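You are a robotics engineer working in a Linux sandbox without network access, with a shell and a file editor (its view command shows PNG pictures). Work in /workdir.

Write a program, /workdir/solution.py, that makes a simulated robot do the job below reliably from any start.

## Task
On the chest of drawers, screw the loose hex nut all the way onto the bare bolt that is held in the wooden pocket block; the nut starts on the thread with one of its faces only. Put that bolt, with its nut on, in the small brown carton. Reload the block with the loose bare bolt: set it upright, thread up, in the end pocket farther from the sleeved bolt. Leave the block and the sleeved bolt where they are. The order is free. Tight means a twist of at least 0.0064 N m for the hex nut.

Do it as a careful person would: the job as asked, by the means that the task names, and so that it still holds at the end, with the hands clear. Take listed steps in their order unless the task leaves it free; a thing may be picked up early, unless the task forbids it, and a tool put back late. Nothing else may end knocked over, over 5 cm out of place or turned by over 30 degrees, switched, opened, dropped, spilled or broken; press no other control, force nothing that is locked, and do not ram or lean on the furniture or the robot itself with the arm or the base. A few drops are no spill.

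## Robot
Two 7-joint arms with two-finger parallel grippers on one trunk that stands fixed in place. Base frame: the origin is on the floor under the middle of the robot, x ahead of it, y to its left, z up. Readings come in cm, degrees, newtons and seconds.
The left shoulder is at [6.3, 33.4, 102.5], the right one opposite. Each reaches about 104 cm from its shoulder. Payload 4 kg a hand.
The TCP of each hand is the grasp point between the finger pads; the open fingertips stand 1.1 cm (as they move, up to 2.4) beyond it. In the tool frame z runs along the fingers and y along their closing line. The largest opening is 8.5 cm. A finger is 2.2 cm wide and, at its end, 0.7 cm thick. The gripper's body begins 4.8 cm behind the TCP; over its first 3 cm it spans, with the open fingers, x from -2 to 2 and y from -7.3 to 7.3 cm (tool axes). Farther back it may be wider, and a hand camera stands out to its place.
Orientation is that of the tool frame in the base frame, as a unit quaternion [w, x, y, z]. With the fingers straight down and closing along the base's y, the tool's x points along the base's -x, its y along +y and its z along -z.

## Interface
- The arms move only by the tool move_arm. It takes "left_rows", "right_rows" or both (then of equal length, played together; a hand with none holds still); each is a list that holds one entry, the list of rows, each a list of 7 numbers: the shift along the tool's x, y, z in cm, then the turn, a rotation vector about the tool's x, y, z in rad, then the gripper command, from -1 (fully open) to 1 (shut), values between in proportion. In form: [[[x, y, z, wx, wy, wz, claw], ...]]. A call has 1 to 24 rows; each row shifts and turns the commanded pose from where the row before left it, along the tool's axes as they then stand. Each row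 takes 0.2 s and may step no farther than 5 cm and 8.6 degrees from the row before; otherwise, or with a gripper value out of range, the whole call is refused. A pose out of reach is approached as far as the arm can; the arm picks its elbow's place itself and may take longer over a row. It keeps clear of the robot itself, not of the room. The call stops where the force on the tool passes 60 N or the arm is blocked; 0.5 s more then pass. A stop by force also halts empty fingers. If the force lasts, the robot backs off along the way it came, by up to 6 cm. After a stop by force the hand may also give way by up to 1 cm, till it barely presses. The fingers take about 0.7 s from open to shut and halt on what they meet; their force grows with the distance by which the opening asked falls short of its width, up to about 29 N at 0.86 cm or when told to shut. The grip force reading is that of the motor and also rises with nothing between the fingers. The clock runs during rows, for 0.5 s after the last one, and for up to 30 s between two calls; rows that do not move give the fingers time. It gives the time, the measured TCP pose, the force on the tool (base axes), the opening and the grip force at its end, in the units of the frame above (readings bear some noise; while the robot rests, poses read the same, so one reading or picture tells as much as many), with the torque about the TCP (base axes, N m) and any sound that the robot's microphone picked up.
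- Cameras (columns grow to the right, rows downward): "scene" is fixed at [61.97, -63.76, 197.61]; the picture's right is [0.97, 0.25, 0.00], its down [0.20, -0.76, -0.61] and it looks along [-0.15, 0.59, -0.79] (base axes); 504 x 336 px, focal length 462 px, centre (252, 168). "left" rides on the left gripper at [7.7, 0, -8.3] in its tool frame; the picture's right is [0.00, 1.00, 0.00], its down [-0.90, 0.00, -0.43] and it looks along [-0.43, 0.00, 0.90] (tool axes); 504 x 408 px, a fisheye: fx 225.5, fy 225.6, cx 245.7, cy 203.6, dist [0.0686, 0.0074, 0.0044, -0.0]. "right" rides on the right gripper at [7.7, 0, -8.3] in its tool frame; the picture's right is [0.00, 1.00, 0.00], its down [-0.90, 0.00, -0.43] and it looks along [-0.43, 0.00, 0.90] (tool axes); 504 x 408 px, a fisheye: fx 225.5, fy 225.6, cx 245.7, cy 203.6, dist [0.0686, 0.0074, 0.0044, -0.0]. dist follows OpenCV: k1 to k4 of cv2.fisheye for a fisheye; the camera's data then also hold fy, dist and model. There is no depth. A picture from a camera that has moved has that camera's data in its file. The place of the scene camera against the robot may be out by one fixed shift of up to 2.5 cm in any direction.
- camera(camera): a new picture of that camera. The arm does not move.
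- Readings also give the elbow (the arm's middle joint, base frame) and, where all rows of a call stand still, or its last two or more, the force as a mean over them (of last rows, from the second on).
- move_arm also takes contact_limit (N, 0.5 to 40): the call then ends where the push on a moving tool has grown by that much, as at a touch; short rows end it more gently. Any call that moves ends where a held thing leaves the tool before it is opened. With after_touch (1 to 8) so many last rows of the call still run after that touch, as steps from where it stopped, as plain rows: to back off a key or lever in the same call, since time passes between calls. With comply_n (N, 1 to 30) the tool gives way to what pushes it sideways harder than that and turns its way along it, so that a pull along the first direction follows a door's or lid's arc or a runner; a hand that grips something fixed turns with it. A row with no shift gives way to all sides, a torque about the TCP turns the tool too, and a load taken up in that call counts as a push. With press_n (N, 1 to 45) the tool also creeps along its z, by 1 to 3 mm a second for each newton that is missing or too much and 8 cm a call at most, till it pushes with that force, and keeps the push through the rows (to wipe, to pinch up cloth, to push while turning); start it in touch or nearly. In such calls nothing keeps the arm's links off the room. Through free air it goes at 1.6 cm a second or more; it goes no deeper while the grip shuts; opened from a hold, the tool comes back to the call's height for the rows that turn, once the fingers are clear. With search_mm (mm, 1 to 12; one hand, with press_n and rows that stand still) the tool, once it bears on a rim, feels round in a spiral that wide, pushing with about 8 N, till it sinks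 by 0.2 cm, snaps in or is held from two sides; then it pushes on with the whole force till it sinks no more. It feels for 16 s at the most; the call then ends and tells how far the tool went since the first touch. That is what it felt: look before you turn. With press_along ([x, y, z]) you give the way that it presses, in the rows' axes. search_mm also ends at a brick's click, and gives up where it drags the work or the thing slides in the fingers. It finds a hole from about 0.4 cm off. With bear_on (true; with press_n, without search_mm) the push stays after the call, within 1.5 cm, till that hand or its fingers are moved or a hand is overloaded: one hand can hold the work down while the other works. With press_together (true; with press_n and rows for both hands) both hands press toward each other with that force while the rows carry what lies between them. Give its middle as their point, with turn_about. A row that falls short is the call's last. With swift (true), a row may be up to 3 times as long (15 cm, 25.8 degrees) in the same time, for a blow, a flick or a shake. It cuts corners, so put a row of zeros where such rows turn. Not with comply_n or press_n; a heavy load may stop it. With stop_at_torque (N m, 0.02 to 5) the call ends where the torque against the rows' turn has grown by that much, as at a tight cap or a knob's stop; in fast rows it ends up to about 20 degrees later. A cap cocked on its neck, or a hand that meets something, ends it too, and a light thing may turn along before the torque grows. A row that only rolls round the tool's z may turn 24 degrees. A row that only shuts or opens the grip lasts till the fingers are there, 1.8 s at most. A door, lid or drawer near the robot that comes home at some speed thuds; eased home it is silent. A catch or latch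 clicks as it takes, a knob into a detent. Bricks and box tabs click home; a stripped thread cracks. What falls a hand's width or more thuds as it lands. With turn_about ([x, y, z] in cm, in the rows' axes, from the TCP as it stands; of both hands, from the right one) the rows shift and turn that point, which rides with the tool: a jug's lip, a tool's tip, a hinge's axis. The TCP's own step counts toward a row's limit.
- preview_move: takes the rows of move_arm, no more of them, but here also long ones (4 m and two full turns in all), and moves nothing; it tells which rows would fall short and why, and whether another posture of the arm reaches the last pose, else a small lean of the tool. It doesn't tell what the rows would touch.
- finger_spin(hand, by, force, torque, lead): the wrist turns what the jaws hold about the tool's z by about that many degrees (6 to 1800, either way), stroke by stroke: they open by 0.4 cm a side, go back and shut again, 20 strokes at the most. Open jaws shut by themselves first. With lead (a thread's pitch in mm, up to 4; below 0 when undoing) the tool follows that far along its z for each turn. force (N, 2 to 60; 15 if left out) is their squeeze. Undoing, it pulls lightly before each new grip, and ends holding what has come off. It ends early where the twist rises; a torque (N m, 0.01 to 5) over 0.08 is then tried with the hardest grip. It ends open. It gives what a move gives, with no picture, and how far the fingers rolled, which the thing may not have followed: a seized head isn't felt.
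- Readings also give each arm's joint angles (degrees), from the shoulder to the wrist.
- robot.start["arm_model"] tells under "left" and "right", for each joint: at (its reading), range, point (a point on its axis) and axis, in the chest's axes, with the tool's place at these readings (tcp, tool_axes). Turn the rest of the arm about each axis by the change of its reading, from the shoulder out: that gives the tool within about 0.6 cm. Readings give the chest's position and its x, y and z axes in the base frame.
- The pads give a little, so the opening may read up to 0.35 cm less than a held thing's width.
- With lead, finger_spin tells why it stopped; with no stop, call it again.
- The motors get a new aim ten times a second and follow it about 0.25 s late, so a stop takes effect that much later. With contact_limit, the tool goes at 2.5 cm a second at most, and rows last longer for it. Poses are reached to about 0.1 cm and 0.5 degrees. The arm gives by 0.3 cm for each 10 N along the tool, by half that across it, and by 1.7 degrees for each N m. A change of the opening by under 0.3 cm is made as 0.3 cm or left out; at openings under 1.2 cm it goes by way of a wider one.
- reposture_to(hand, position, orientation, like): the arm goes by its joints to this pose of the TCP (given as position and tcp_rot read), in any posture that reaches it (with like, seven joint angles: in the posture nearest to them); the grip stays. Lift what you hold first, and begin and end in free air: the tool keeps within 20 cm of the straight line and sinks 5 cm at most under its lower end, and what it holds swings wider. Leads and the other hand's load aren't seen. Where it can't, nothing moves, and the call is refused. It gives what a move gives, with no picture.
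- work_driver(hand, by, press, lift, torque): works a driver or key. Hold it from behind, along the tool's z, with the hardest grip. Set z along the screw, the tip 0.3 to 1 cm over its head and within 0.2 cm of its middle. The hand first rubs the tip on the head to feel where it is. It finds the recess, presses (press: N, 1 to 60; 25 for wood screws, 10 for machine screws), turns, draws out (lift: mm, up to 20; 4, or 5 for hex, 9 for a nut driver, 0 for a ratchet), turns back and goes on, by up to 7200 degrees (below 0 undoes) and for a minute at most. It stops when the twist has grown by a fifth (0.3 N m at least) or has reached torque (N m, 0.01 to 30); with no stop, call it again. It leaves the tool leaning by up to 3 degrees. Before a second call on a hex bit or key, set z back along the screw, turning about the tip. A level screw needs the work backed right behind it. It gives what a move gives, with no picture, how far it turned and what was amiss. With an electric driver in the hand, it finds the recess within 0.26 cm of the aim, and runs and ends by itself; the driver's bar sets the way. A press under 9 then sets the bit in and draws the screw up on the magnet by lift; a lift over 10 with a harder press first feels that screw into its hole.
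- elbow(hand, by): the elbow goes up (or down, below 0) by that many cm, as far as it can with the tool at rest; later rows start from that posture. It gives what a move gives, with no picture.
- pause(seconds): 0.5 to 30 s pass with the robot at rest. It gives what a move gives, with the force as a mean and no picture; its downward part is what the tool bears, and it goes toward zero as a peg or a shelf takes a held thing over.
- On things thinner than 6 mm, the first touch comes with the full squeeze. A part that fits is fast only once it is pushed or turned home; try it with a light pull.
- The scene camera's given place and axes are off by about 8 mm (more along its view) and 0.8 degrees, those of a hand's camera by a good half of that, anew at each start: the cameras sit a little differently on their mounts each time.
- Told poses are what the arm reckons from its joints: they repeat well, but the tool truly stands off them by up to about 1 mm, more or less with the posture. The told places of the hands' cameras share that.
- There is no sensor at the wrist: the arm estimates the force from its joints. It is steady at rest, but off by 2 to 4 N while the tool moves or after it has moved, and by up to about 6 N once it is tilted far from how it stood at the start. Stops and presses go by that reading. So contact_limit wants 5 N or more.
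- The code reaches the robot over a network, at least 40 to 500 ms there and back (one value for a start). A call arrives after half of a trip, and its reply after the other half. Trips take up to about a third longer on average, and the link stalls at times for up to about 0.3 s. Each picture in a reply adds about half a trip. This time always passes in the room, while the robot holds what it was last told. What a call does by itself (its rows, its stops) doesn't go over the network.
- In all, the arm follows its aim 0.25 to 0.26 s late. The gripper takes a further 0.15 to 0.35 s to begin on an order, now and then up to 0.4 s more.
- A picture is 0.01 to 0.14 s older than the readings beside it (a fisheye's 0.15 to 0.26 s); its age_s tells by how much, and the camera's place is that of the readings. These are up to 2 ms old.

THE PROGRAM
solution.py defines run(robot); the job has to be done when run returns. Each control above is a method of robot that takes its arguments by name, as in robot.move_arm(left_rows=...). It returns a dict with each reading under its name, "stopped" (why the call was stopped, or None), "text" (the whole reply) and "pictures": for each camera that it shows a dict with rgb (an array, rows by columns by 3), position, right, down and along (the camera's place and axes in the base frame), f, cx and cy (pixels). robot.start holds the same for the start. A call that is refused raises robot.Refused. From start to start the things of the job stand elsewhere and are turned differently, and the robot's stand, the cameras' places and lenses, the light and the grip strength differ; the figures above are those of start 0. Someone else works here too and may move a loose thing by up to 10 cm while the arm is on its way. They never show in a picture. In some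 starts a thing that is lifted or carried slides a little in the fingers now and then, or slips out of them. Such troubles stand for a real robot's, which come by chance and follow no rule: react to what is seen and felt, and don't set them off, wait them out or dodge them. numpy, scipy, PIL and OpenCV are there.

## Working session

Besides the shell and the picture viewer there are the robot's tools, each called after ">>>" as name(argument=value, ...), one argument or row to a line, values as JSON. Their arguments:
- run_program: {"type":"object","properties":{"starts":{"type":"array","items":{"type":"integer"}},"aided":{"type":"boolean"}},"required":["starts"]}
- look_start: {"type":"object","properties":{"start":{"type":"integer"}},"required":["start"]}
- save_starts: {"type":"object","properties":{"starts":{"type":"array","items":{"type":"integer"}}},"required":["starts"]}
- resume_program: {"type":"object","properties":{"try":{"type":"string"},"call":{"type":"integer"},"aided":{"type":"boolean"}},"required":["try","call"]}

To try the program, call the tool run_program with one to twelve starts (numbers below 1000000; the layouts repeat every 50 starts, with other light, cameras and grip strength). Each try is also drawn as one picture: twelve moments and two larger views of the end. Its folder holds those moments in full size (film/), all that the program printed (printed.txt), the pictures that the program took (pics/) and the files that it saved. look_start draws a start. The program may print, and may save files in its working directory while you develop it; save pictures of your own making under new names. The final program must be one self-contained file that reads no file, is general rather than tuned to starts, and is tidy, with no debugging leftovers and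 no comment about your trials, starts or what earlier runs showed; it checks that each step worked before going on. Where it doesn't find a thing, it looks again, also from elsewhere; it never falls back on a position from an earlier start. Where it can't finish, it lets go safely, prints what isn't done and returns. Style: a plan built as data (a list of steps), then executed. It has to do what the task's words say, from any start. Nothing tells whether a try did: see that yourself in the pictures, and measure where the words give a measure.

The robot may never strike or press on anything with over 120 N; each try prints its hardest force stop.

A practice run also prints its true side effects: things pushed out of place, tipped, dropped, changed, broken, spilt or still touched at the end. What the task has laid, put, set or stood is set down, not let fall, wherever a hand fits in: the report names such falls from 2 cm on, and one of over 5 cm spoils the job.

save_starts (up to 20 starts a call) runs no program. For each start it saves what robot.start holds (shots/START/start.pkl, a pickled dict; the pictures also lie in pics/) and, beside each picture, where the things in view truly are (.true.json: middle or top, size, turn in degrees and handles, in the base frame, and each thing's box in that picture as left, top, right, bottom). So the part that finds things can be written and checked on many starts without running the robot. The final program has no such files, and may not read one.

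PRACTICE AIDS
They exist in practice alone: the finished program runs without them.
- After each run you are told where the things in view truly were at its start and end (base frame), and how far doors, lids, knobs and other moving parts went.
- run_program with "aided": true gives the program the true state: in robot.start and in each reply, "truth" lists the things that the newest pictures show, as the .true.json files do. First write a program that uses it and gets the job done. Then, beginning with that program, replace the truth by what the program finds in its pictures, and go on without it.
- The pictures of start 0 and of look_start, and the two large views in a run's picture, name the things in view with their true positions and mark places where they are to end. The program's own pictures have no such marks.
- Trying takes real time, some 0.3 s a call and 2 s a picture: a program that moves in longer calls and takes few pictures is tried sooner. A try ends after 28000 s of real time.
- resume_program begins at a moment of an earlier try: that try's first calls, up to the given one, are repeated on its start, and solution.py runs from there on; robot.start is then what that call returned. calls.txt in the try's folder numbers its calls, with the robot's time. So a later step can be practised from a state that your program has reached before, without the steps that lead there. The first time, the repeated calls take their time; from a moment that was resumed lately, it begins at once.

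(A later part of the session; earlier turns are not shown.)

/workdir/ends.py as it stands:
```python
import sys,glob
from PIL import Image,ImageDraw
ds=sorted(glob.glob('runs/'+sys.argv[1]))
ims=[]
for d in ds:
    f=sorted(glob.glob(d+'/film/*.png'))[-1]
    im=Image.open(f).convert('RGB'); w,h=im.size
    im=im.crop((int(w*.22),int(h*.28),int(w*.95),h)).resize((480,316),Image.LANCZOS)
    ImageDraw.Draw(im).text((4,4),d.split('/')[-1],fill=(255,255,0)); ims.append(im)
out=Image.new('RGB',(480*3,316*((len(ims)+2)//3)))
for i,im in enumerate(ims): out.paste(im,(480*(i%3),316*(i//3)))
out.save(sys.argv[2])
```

View /workdir/v934.png

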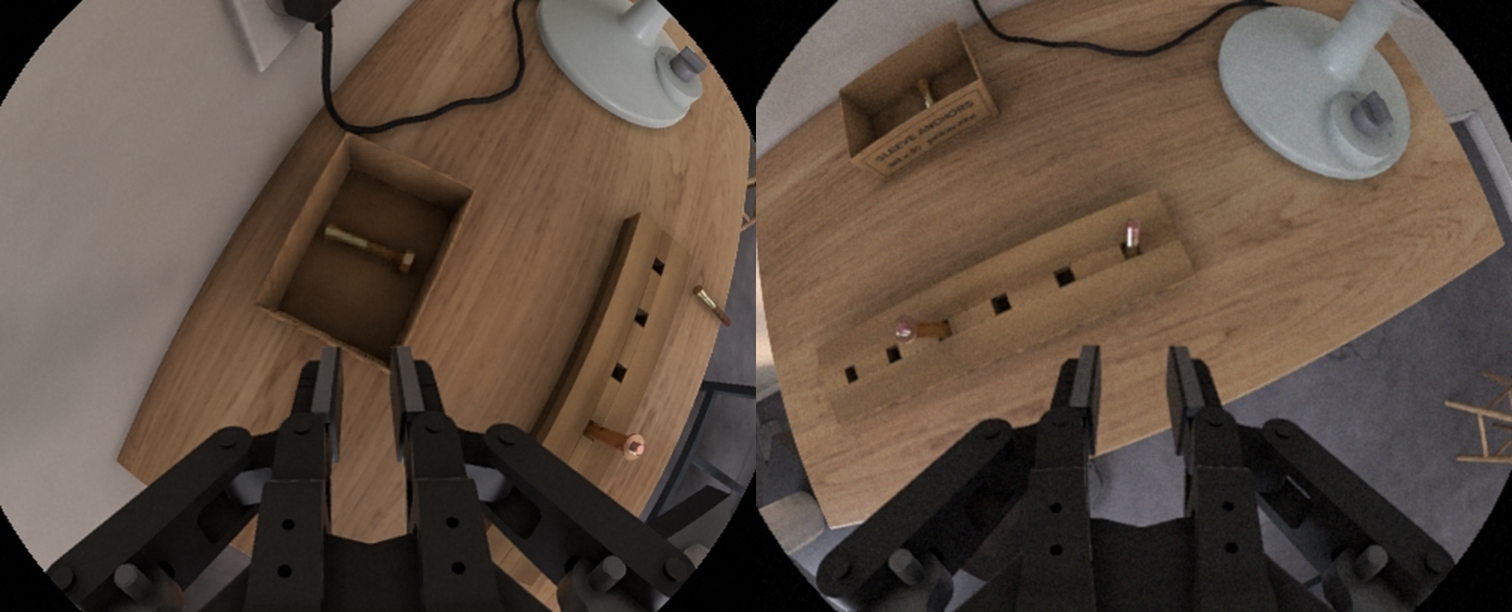

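View /workdir/ends044.png

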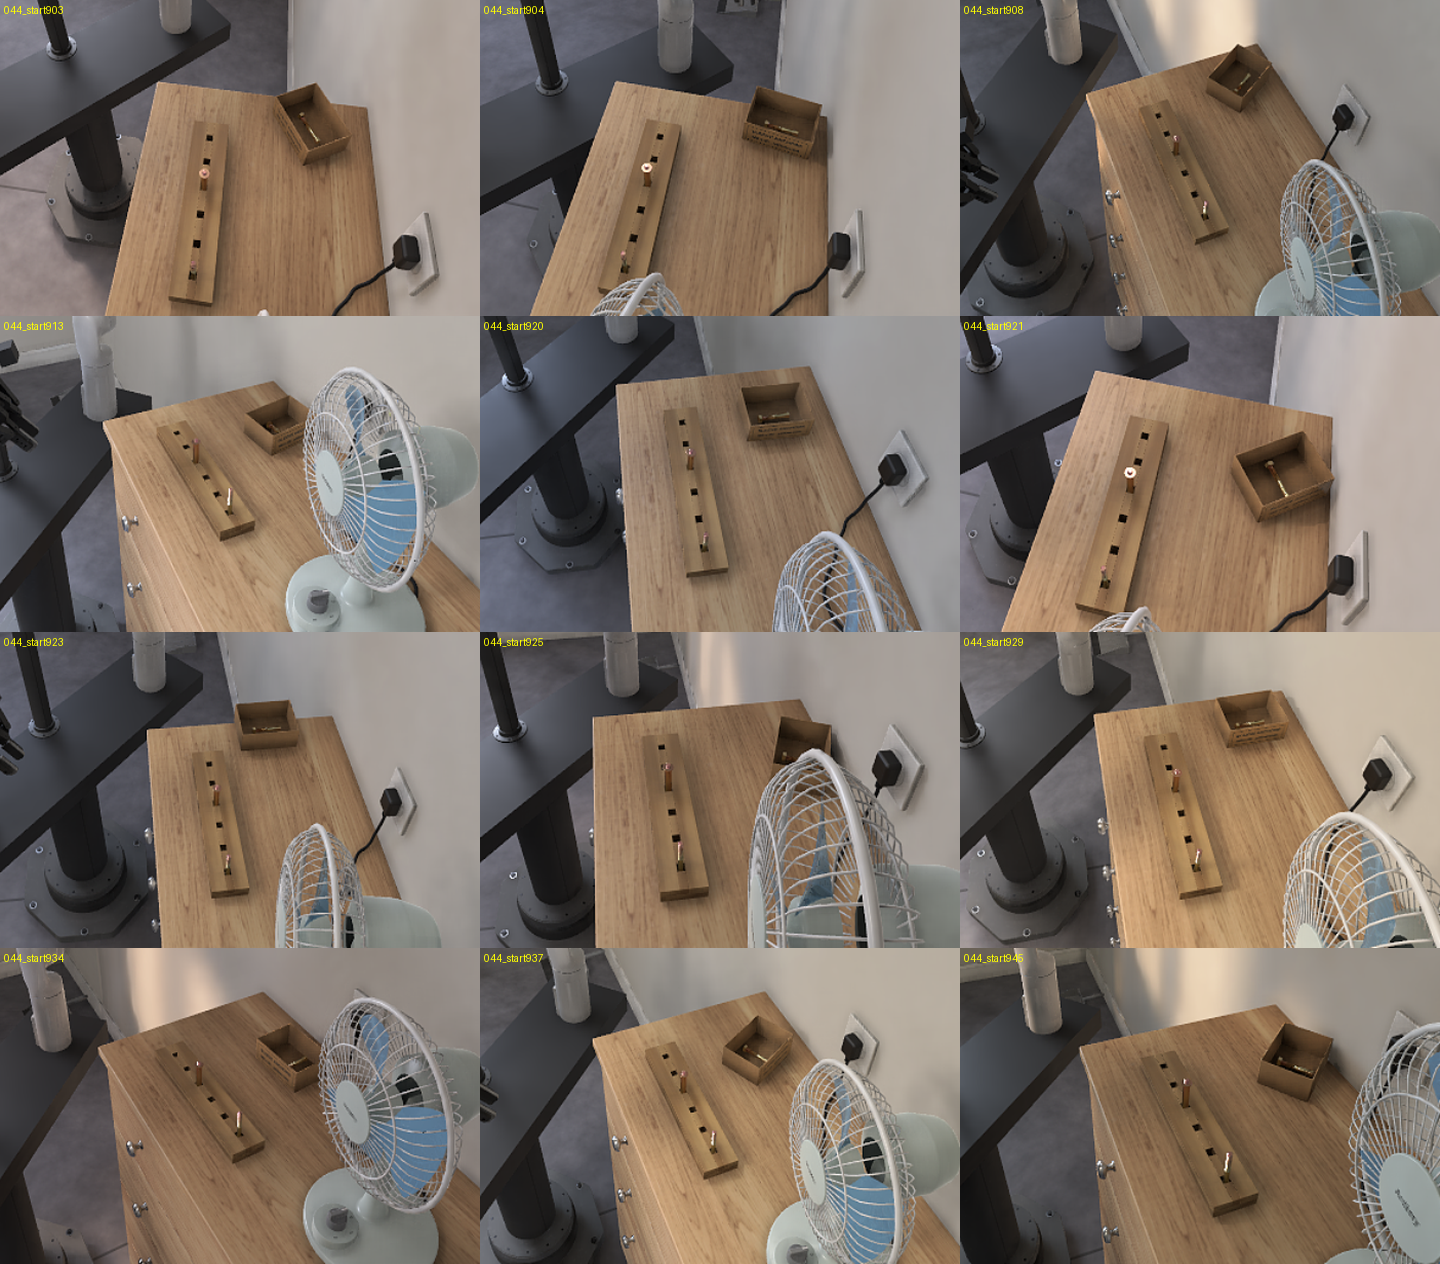

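>>> run_program(
  starts=[946,947,948,949,1057,1186,2350,7719,31412,58226,270831,640502],
)

```text
start 946: the program ran to its end; ended at 447 s after 205 calls; force stops 0; side effects: none; picture: runs/045_start946/film.png
truly, at the start (base frame, cm): cone bolt middle [64.7, -11.0, 99.4], turned 135.0 degrees; small carton middle [62.5, 20.4, 97.5], turned 18.0 degrees; cone bolt middle [59.0, -20.1, 95.5], turned -45.0 degrees; first pocket of the block top [64.7, -11.0, 96.2], turned 135.0 degrees; flat washer middle [54.1, -0.4, 102.1], turned -165.0 degrees; expansion sleeve middle [54.1, -0.4, 99.5], turned -165.0 degrees; pocket block middle [55.9, -2.1, 96.2], turned 135.0 degrees; hex nut middle [66.5, 1.4, 95.3], turned 45.0 degrees
truly, at the end (base frame, cm): cone bolt middle [62.7, 20.1, 96.0], turned -78.0 degrees; small carton middle [62.5, 20.4, 97.5], turned 18.0 degrees; cone bolt middle [64.8, -10.9, 99.4], turned 93.0 degrees; first pocket of the block top [64.9, -10.9, 96.2], turned 135.0 degrees; hex nut middle [59.8, 19.1, 96.1], turned -72.0 degrees; flat washer middle [54.2, -0.3, 102.0], turned -165.0 degrees; expansion sleeve middle [54.2, -0.3, 99.5], turned -165.0 degrees; sleeved and washered bolt middle [54.2, -0.3, 99.4], turned -165.0 degrees; pocket block middle [56.0, -2.1, 96.2], turned 135.0 degrees
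truly, parts that move: top chest drawer slides from 0 (shut) to 343 (open) mm: 0 at the start, 0 to 0 on the way, 0 at the end; desk fan speed dial turns from 0 (shut) to 120 (open) degrees: 0 at the start, 0 to 0 on the way, 0 at the end; desk fan vanes turns from 0 (shut) to 180 (open) degrees: 0 at the start, 0 to 0 on the way, 0 at the end; second chest drawer slides from 0 (shut) to 343 (open) mm: 0 at the start, 0 to 0 on the way, 0 at the end
The job is done.

start 947: the program ran to its end; ended at 445 s after 190 calls; force stops 0; side effects: none; picture: runs/045_start947/film.png
truly, at the start (base frame, cm): cone bolt middle [61.2, -7.4, 99.4], turned 135.0 degrees; small carton middle [64.3, 21.6, 97.5], turned -93.0 degrees; cone bolt middle [55.4, -16.5, 95.5], turned -45.0 degrees; first pocket of the block top [61.2, -7.4, 96.2], turned 135.0 degrees; flat washer middle [50.6, 3.2, 102.1], turned -165.0 degrees; expansion sleeve middle [50.6, 3.2, 99.5], turned -165.0 degrees; pocket block middle [52.3, 1.4, 96.2], turned 135.0 degrees; hex nut middle [62.9, 5.0, 95.3], turned 45.0 degrees
truly, at the end (base frame, cm): cone bolt middle [64.6, 21.5, 96.0], turned -98.0 degrees; small carton middle [64.3, 21.6, 97.5], turned -93.0 degrees; cone bolt middle [61.2, -7.5, 99.4], turned 89.0 degrees; first pocket of the block top [61.2, -7.5, 96.2], turned 135.0 degrees; flat washer middle [50.6, 3.2, 102.0], turned -165.0 degrees; expansion sleeve middle [50.6, 3.2, 99.5], turned -165.0 degrees; hex nut middle [61.5, 21.4, 96.1], turned -88.0 degrees; sleeved and washered bolt middle [50.6, 3.2, 99.4], turned -165.0 degrees; pocket block middle [52.3, 1.4, 96.2], turned 135.0 degrees
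truly, parts that move: desk fan vanes turns from 0 (shut) to 180 (open) degrees: 0 at the start, 0 to 0 on the way, 0 at the end; desk fan speed dial turns from 0 (shut) to 120 (open) degrees: 0 at the start, 0 to 0 on the way, 0 at the end; top chest drawer slides from 0 (shut) to 343 (open) mm: 0 at the start, 0 to 0 on the way, 0 at the end; second chest drawer slides from 0 (shut) to 343 (open) mm: 0 at the start, 0 to 0 on the way, 0 at the end
The job is done.

start 948: the program ran to its end; ended at 476 s after 193 calls; force stops 0; side effects: none; picture: runs/045_start948/film.png
truly, at the start (base frame, cm): cone bolt middle [71.8, -10.9, 99.4], turned 135.0 degrees; small carton middle [62.9, 20.0, 97.5], turned -86.0 degrees; cone bolt middle [66.0, -20.1, 95.5], turned -45.0 degrees; first pocket of the block top [71.8, -10.9, 96.2], turned 135.0 degrees; expansion sleeve middle [61.2, -0.3, 99.5], turned -165.0 degrees; pocket block middle [62.9, -2.1, 96.2], turned 135.0 degrees
truly, at the end (base frame, cm): cone bolt middle [63.2, 19.9, 96.0], turned -92.0 degrees; small carton middle [62.9, 20.0, 97.5], turned -86.0 degrees; cone bolt middle [71.7, -11.1, 99.4], turned 89.0 degrees; first pocket of the block top [71.7, -11.1, 96.2], turned 135.0 degrees; hex nut middle [60.2, 19.7, 96.1], turned -86.0 degrees; flat washer middle [61.1, -0.4, 102.0], turned -165.0 degrees; expansion sleeve middle [61.1, -0.4, 99.5], turned -165.0 degrees; sleeved and washered bolt middle [61.1, -0.4, 99.4], turned -165.0 degrees
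truly, parts that move: top chest drawer slides from 0 (shut) to 343 (open) mm: 0 at the start, 0 to 0 on the way, 0 at the end; desk fan speed dial turns from 0 (shut) to 120 (open) degrees: 0 at the start, 0 to 0 on the way, 0 at the end; desk fan vanes turns from 0 (shut) to 180 (open) degrees: 0 at the start, 0 to 0 on the way, 0 at the end; second chest drawer slides from 0 (shut) to 343 (open) mm: 0 at the start, 0 to 0 on the way, 0 at the end
The job is done.

start 949: the program ran to its end; ended at 466 s after 206 calls; force stops 0; side effects: none; picture: runs/045_start949/film.png
truly, at the start (base frame, cm): cone bolt middle [68.2, -7.4, 99.4], turned 135.0 degrees; small carton middle [70.6, 21.7, 97.5], turned 115.0 degrees; cone bolt middle [62.5, -16.5, 95.5], turned -45.0 degrees; first pocket of the block top [68.2, -7.4, 96.2], turned 135.0 degrees; flat washer middle [57.6, 3.2, 102.1], turned -165.0 degrees; expansion sleeve middle [57.6, 3.2, 99.5], turned -165.0 degrees; pocket block middle [59.4, 1.4, 96.2], turned 135.0 degrees; hex nut middle [70.0, 5.0, 95.3], turned 45.0 degrees
truly, at the end (base frame, cm): cone bolt middle [71.2, 21.2, 96.0], turned 120.0 degrees; small carton middle [70.6, 21.7, 97.5], turned 115.0 degrees; cone bolt middle [68.4, -7.6, 99.4], turned 92.0 degrees; first pocket of the block top [68.4, -7.6, 96.2], turned 135.0 degrees; flat washer middle [57.8, 3.0, 102.0], turned -165.0 degrees; expansion sleeve middle [57.8, 3.0, 99.5], turned -165.0 degrees; sleeved and washered bolt middle [57.8, 3.0, 99.4], turned -165.0 degrees; hex nut middle [68.5, 19.7, 96.1], turned -63.0 degrees; pocket block middle [59.6, 1.2, 96.2], turned 135.0 degrees
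truly, parts that move: top chest drawer slides from 0 (shut) to 343 (open) mm: 0 at the start, 0 to 0 on the way, 0 at the end; desk fan speed dial turns from 0 (shut) to 120 (open) degrees: 0 at the start, 0 to 0 on the way, 0 at the end; desk fan vanes turns from 0 (shut) to 180 (open) degrees: 0 at the start, 0 to 0 on the way, 0 at the end; second chest drawer slides from 0 (shut) to 343 (open) mm: 0 at the start, 0 to 0 on the way, 0 at the end
The job is done.

start 1057: the program ran to its end; ended at 458 s after 203 calls; force stops 0; side effects: none; picture: runs/045_start1057/film.png
truly, at the start (base frame, cm): cone bolt middle [68.2, -7.4, 99.4], turned 135.0 degrees; small carton middle [70.1, 23.3, 97.5], turned 98.0 degrees; cone bolt middle [62.5, -16.5, 95.5], turned -45.0 degrees; first pocket of the block top [68.2, -7.4, 96.2], turned 135.0 degrees; flat washer middle [57.6, 3.2, 102.1], turned -165.0 degrees; expansion sleeve middle [57.6, 3.2, 99.5], turned -165.0 degrees; pocket block middle [59.4, 1.4, 96.2], turned 135.0 degrees; hex nut middle [70.0, 5.0, 95.3], turned 45.0 degrees
truly, at the end (base frame, cm): cone bolt middle [70.3, 23.7, 96.0], turned -84.0 degrees; small carton middle [70.1, 23.3, 97.5], turned 98.0 degrees; cone bolt middle [68.4, -7.4, 99.4], turned 91.0 degrees; first pocket of the block top [68.5, -7.4, 96.2], turned 135.0 degrees; flat washer middle [57.8, 3.2, 102.0], turned -165.0 degrees; expansion sleeve middle [57.8, 3.2, 99.5], turned -165.0 degrees; sleeved and washered bolt middle [57.8, 3.2, 99.4], turned -165.0 degrees; hex nut middle [67.3, 23.4, 96.1], turned -84.0 degrees; pocket block middle [59.6, 1.4, 96.2], turned 135.0 degrees
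truly, parts that move: top chest drawer slides from 0 (shut) to 343 (open) mm: 0 at the start, 0 to 0 on the way, 0 at the end; desk fan speed dial turns from 0 (shut) to 120 (open) degrees: 0 at the start, 0 to 0 on the way, 0 at the end; desk fan vanes turns from 0 (shut) to 180 (open) degrees: 0 at the start, 0 to 0 on the way, 0 at the end; second chest drawer slides from 0 (shut) to 343 (open) mm: 0 at the start, 0 to 0 on the way, 0 at the end
The job is done.

start 1186: the program ran to its end; ended at 467 s after 204 calls; force stops 0; side effects: none; picture: runs/045_start1186/film.png
truly, at the start (base frame, cm): cone bolt middle [68.2, -14.5, 99.4], turned 135.0 degrees; small carton middle [55.9, 16.1, 97.5], turned -113.0 degrees; cone bolt middle [62.5, -23.6, 95.5], turned -45.0 degrees; first pocket of the block top [68.2, -14.5, 96.2], turned 135.0 degrees; flat washer middle [57.6, -3.9, 102.1], turned -165.0 degrees; expansion sleeve middle [57.6, -3.9, 99.5], turned -165.0 degrees; pocket block middle [59.4, -5.6, 96.2], turned 135.0 degrees; hex nut middle [70.0, -2.1, 95.3], turned 45.0 degrees
truly, at the end (base frame, cm): cone bolt middle [56.1, 16.2, 96.0], turned -118.0 degrees; small carton middle [55.9, 16.1, 97.5], turned -113.0 degrees; cone bolt middle [68.5, -14.6, 99.4], turned 90.0 degrees; first pocket of the block top [68.5, -14.7, 96.2], turned 135.0 degrees; hex nut middle [53.3, 17.4, 96.1], turned -113.0 degrees; flat washer middle [57.9, -4.1, 102.0], turned -165.0 degrees; expansion sleeve middle [57.9, -4.1, 99.5], turned -165.0 degrees; sleeved and washered bolt middle [57.9, -4.1, 99.4], turned -165.0 degrees; pocket block middle [59.7, -5.8, 96.2], turned 135.0 degrees
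truly, parts that move: top chest drawer slides from 0 (shut) to 343 (open) mm: 0 at the start, 0 to 0 on the way, 0 at the end; desk fan speed dial turns from 0 (shut) to 120 (open) degrees: 0 at the start, 0 to 0 on the way, 0 at the end; desk fan vanes turns from 0 (shut) to 180 (open) degrees: 0 at the start, 0 to 0 on the way, 0 at the end; second chest drawer slides from 0 (shut) to 343 (open) mm: 0 at the start, 0 to 0 on the way, 0 at the end
The job is done.

start 2350: the program ran to its end; ended at 455 s after 203 calls; force stops 0; side effects: none; picture: runs/045_start2350/film.png
truly, at the start (base frame, cm): cone bolt middle [61.2, -7.4, 99.4], turned 135.0 degrees; small carton middle [57.0, 19.1, 97.5], turned -84.0 degrees; cone bolt middle [55.4, -16.5, 95.5], turned -45.0 degrees; first pocket of the block top [61.2, -7.4, 96.2], turned 135.0 degrees; flat washer middle [50.6, 3.2, 102.1], turned -165.0 degrees; expansion sleeve middle [50.6, 3.2, 99.5], turned -165.0 degrees; pocket block middle [52.3, 1.4, 96.2], turned 135.0 degrees; hex nut middle [62.9, 5.0, 95.3], turned 45.0 degrees
truly, at the end (base frame, cm): cone bolt middle [57.3, 19.1, 96.0], turned -94.0 degrees; small carton middle [57.0, 19.1, 97.5], turned -84.0 degrees; cone bolt middle [61.7, -7.3, 99.4], turned 90.0 degrees; first pocket of the block top [61.7, -7.3, 96.2], turned 136.0 degrees; hex nut middle [54.3, 18.7, 96.1], turned -83.0 degrees; flat washer middle [50.9, 3.1, 102.0], turned -164.0 degrees; expansion sleeve middle [50.9, 3.1, 99.5], turned -164.0 degrees; sleeved and washered bolt middle [50.9, 3.1, 99.4], turned -164.0 degrees; pocket block middle [52.7, 1.4, 96.2], turned 136.0 degrees
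truly, parts that move: desk fan vanes turns from 0 (shut) to 180 (open) degrees: 0 at the start, 0 to 0 on the way, 0 at the end; desk fan speed dial turns from 0 (shut) to 120 (open) degrees: 0 at the start, 0 to 0 on the way, 0 at the end; top chest drawer slides from 0 (shut) to 343 (open) mm: 0 at the start, 0 to 0 on the way, 0 at the end; second chest drawer slides from 0 (shut) to 343 (open) mm: 0 at the start, 0 to 0 on the way, 0 at the end
The job is done.

start 7719: the program ran to its end; ended at 454 s after 201 calls; force stops 0; side effects: none; picture: runs/045_start7719/film.png
truly, at the start (base frame, cm): cone bolt middle [61.2, -14.5, 99.4], turned 135.0 degrees; small carton middle [65.5, 15.1, 97.5], turned 139.0 degrees; cone bolt middle [55.4, -23.6, 95.5], turned -45.0 degrees; first pocket of the block top [61.2, -14.5, 96.2], turned 135.0 degrees; flat washer middle [50.6, -3.9, 102.1], turned -165.0 degrees; expansion sleeve middle [50.6, -3.9, 99.5], turned -165.0 degrees; pocket block middle [52.3, -5.6, 96.2], turned 135.0 degrees; hex nut middle [62.9, -2.1, 95.3], turned 45.0 degrees
truly, at the end (base frame, cm): cone bolt middle [65.8, 15.1, 96.0], turned -46.0 degrees; small carton middle [65.5, 15.1, 97.5], turned 139.0 degrees; cone bolt middle [61.5, -14.4, 99.4], turned 91.0 degrees; first pocket of the block top [61.5, -14.5, 96.2], turned 135.0 degrees; flat washer middle [50.8, -4.0, 102.0], turned -165.0 degrees; expansion sleeve middle [50.8, -4.0, 99.5], turned -165.0 degrees; sleeved and washered bolt middle [50.8, -4.0, 99.4], turned -165.0 degrees; hex nut middle [63.8, 12.8, 96.1], turned -40.0 degrees; pocket block middle [52.6, -5.7, 96.2], turned 135.0 degrees
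truly, parts that move: desk fan vanes turns from 0 (shut) to 180 (open) degrees: 0 at the start, 0 to 0 on the way, 0 at the end; top chest drawer slides from 0 (shut) to 343 (open) mm: 0 at the start, 0 to 0 on the way, 0 at the end; desk fan speed dial turns from 0 (shut) to 120 (open) degrees: 0 at the start, 0 to 0 on the way, 0 at the end; second chest drawer slides from 0 (shut) to 343 (open) mm: 0 at the start, 0 to 0 on the way, 0 at the end
The job is done.

start 31412: the program ran to its end; ended at 461 s after 196 calls; force stops 0; side effects: none; picture: runs/045_start31412/film.png
truly, at the start (base frame, cm): cone bolt middle [71.8, -10.9, 99.4], turned 135.0 degrees; small carton middle [63.8, 17.1, 97.5], turned -63.0 degrees; cone bolt middle [66.0, -20.1, 95.5], turned -45.0 degrees; first pocket of the block top [71.8, -10.9, 96.2], turned 135.0 degrees; flat washer middle [61.2, -0.3, 102.1], turned -165.0 degrees; expansion sleeve middle [61.2, -0.3, 99.5], turned -165.0 degrees; pocket block middle [62.9, -2.1, 96.2], turned 135.0 degrees; hex nut middle [73.5, 1.4, 95.3], turned 45.0 degrees
truly, at the end (base frame, cm): cone bolt middle [64.0, 16.9, 96.0], turned -68.0 degrees; small carton middle [63.8, 17.1, 97.5], turned -63.0 degrees; cone bolt middle [71.7, -11.2, 99.4], turned 92.0 degrees; first pocket of the block top [71.7, -11.1, 96.2], turned 135.0 degrees; hex nut middle [61.3, 15.6, 96.1], turned -63.0 degrees; flat washer middle [61.2, -0.4, 102.0], turned -165.0 degrees; expansion sleeve middle [61.2, -0.4, 99.5], turned -165.0 degrees; sleeved and washered bolt middle [61.2, -0.4, 99.4], turned -165.0 degrees
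truly, parts that move: top chest drawer slides from 0 (shut) to 343 (open) mm: 0 at the start, 0 to 0 on the way, 0 at the end; desk fan speed dial turns from 0 (shut) to 120 (open) degrees: 0 at the start, 0 to 0 on the way, 0 at the end; desk fan vanes turns from 0 (shut) to 180 (open) degrees: 0 at the start, 0 to 0 on the way, 0 at the end; second chest drawer slides from 0 (shut) to 343 (open) mm: 0 at the start, 0 to 0 on the way, 0 at the end
The job is done.

start 58226: the program ran to its end; ended at 442 s after 200 calls; force stops 0; side effects: none; picture: runs/045_start58226/film.png
truly, at the start (base frame, cm): cone bolt middle [68.2, -14.5, 99.4], turned 135.0 degrees; small carton middle [60.4, 15.4, 97.5], turned 90.0 degrees; cone bolt middle [62.5, -23.6, 95.5], turned -45.0 degrees; first pocket of the block top [68.2, -14.5, 96.2], turned 135.0 degrees; expansion sleeve middle [57.6, -3.9, 99.5], turned -165.0 degrees; pocket block middle [59.4, -5.7, 96.2], turned 135.0 degrees; hex nut middle [70.0, -2.1, 95.3], turned 45.0 degrees
truly, at the end (base frame, cm): cone bolt middle [60.7, 15.5, 96.0], turned -95.0 degrees; small carton middle [60.4, 15.4, 97.5], turned 90.0 degrees; cone bolt middle [68.3, -14.4, 99.4], turned 90.0 degrees; first pocket of the block top [68.3, -14.5, 96.2], turned 135.0 degrees; hex nut middle [57.7, 15.5, 96.1], turned -90.0 degrees; flat washer middle [57.7, -3.9, 102.0], turned -165.0 degrees; expansion sleeve middle [57.7, -3.9, 99.5], turned -165.0 degrees; sleeved and washered bolt middle [57.7, -3.9, 99.4], turned -165.0 degrees; pocket block middle [59.4, -5.7, 96.2], turned 135.0 degrees
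truly, parts that move: top chest drawer slides from 0 (shut) to 343 (open) mm: 0 at the start, 0 to 0 on the way, 0 at the end; desk fan speed dial turns from 0 (shut) to 120 (open) degrees: 0 at the start, 0 to 0 on the way, 0 at the end; desk fan vanes turns from 0 (shut) to 180 (open) degrees: 0 at the start, 0 to 0 on the way, 0 at the end; second chest drawer slides from 0 (shut) to 343 (open) mm: 0 at the start, 0 to 0 on the way, 0 at the end
The job is done.

start 270831: the program ran to its end; ended at 467 s after 196 calls; force stops 0; side effects: none; picture: runs/045_start270831/film.png
truly, at the start (base frame, cm): cone bolt middle [68.2, -7.4, 99.4], turned 135.0 degrees; small carton middle [57.8, 21.6, 97.5], turned -93.0 degrees; cone bolt middle [62.5, -16.5, 95.5], turned -45.0 degrees; first pocket of the block top [68.2, -7.4, 96.2], turned 135.0 degrees; flat washer middle [57.6, 3.2, 102.1], turned -165.0 degrees; expansion sleeve middle [57.6, 3.2, 99.5], turned -165.0 degrees; pocket block middle [59.4, 1.4, 96.2], turned 135.0 degrees
truly, at the end (base frame, cm): cone bolt middle [58.4, 21.7, 96.0], turned -99.0 degrees; small carton middle [57.8, 21.6, 97.5], turned -93.0 degrees; cone bolt middle [68.2, -7.5, 99.4], turned 90.0 degrees; first pocket of the block top [68.2, -7.4, 96.2], turned 135.0 degrees; hex nut middle [55.3, 21.8, 96.1], turned -92.0 degrees; flat washer middle [57.6, 3.2, 102.0], turned -165.0 degrees; expansion sleeve middle [57.6, 3.2, 99.5], turned -165.0 degrees; sleeved and washered bolt middle [57.6, 3.2, 99.4], turned -165.0 degrees; pocket block middle [59.4, 1.4, 96.2], turned 135.0 degrees
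truly, parts that move: top chest drawer slides from 0 (shut) to 343 (open) mm: 0 at the start, 0 to 0 on the way, 0 at the end; desk fan speed dial turns from 0 (shut) to 120 (open) degrees: 0 at the start, 0 to 0 on the way, 0 at the end; desk fan vanes turns from 0 (shut) to 180 (open) degrees: 0 at the start, 0 to 0 on the way, 0 at the end; second chest drawer slides from 0 (shut) to 343 (open) mm: 0 at the start, 0 to 0 on the way, 0 at the end
The job is done.

start 640502: the program ran to its end; ended at 430 s after 194 calls; force stops 0; side effects: none; picture: runs/045_start640502/film.png
truly, at the start (base frame, cm): cone bolt middle [61.2, -14.5, 99.4], turned 135.0 degrees; small carton middle [55.4, 18.7, 97.5], turned -151.0 degrees; cone bolt middle [55.4, -23.6, 95.5], turned -45.0 degrees; first pocket of the block top [61.2, -14.5, 96.2], turned 135.0 degrees; flat washer middle [50.6, -3.9, 102.1], turned -165.0 degrees; expansion sleeve middle [50.6, -3.9, 99.5], turned -165.0 degrees; pocket block middle [52.3, -5.6, 96.2], turned 135.0 degrees; hex nut middle [62.9, -2.1, 95.3], turned 45.0 degrees
truly, at the end (base frame, cm): cone bolt middle [55.7, 18.3, 96.0], turned -62.0 degrees; small carton middle [55.4, 18.7, 97.5], turned -151.0 degrees; cone bolt middle [61.1, -14.7, 99.4], turned 90.0 degrees; first pocket of the block top [61.1, -14.6, 96.2], turned 135.0 degrees; hex nut middle [53.1, 16.6, 96.1], turned -56.0 degrees; flat washer middle [50.6, -3.9, 102.0], turned -165.0 degrees; expansion sleeve middle [50.6, -3.9, 99.5], turned -165.0 degrees; sleeved and washered bolt middle [50.6, -3.9, 99.4], turned -165.0 degrees; pocket block middle [52.3, -5.7, 96.2], turned 135.0 degrees
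truly, parts that move: desk fan vanes turns from 0 (shut) to 180 (open) degrees: 0 at the start, 0 to 0 on the way, 0 at the end; top chest drawer slides from 0 (shut) to 343 (open) mm: 0 at the start, 0 to 0 on the way, 0 at the end; desk fan speed dial turns from 0 (shut) to 120 (open) degrees: 0 at the start, 0 to 0 on the way, 0 at the end; second chest drawer slides from 0 (shut) to 343 (open) mm: 0 at the start, 0 to 0 on the way, 0 at the end
The job is done.
```

```bash
cd /workdir && python ends.py '045_*' ends045.png; cmp solution.py keep/solution_044.py && cmp solution.py runs/045_start946/solution.py && echo "solution.py is the tried one"; cat runs/04[45]_*/printed.txt | sort | uniq -c; grep -nE "open\(|pickle|truth|/workdir|imwrite|sleep" solution.py
```

```text
solution.py is the tried one
     24 The job is done.
```

View /workdir/ends045.png

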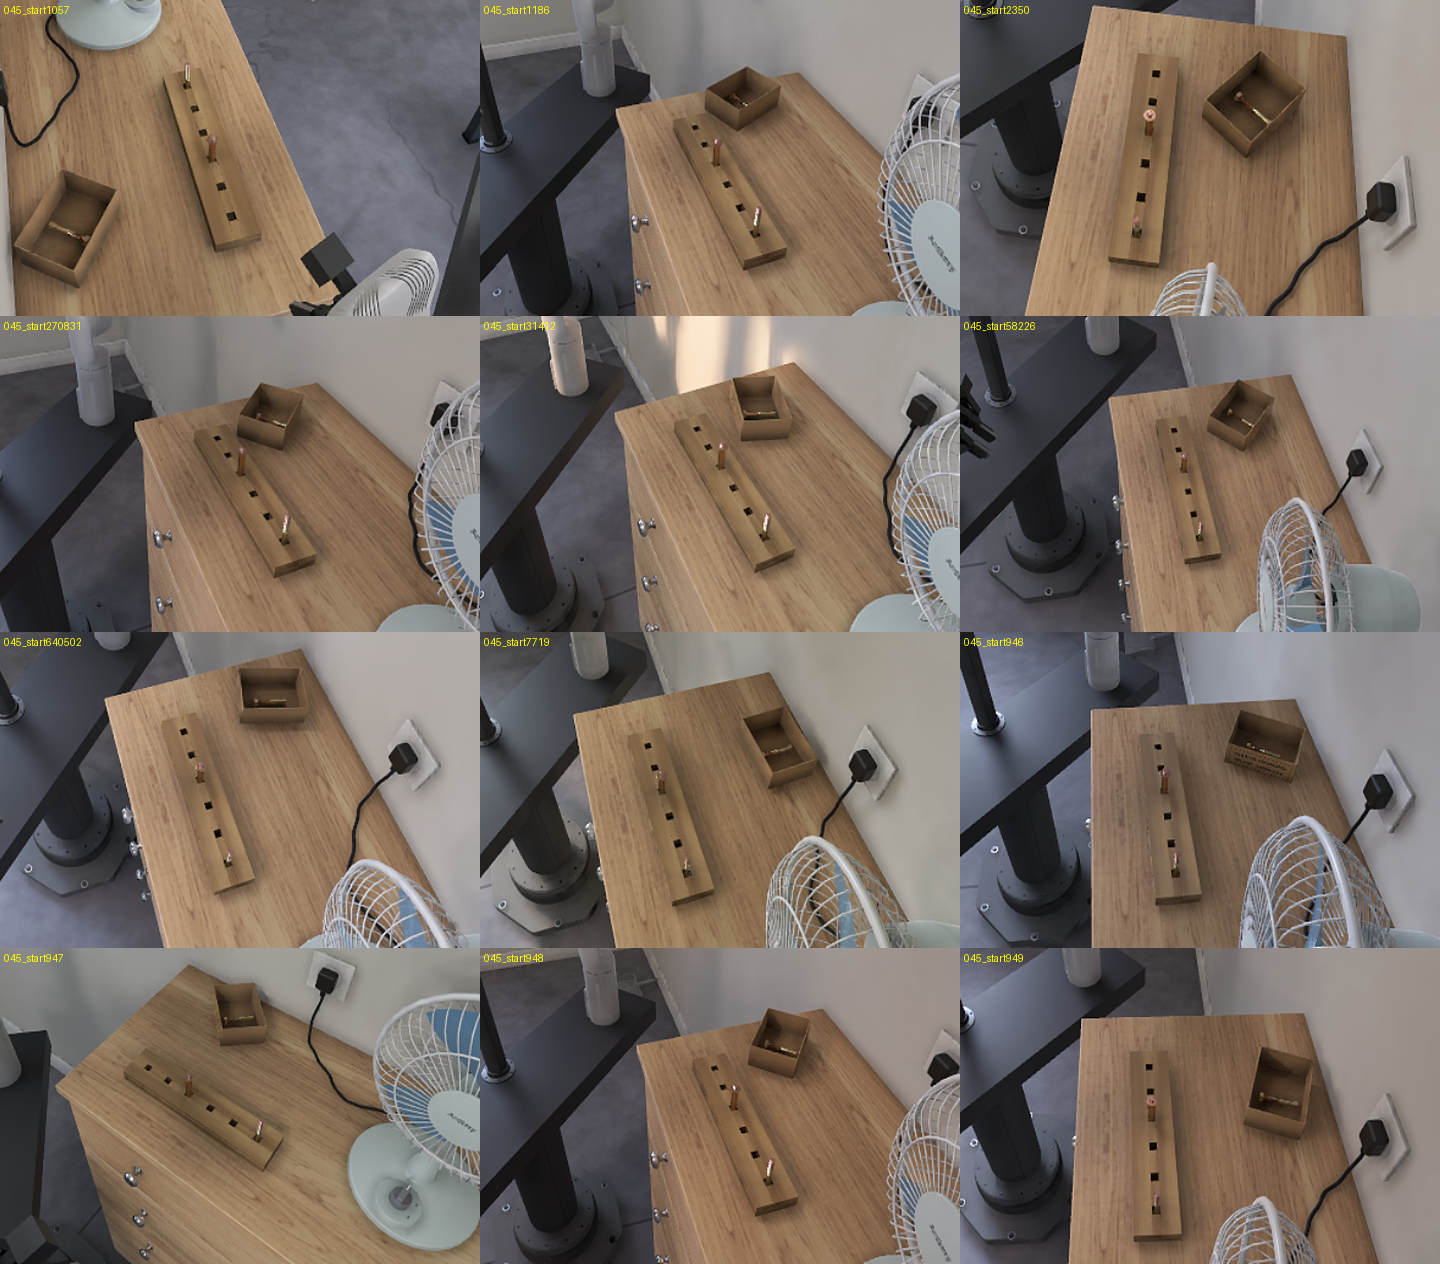

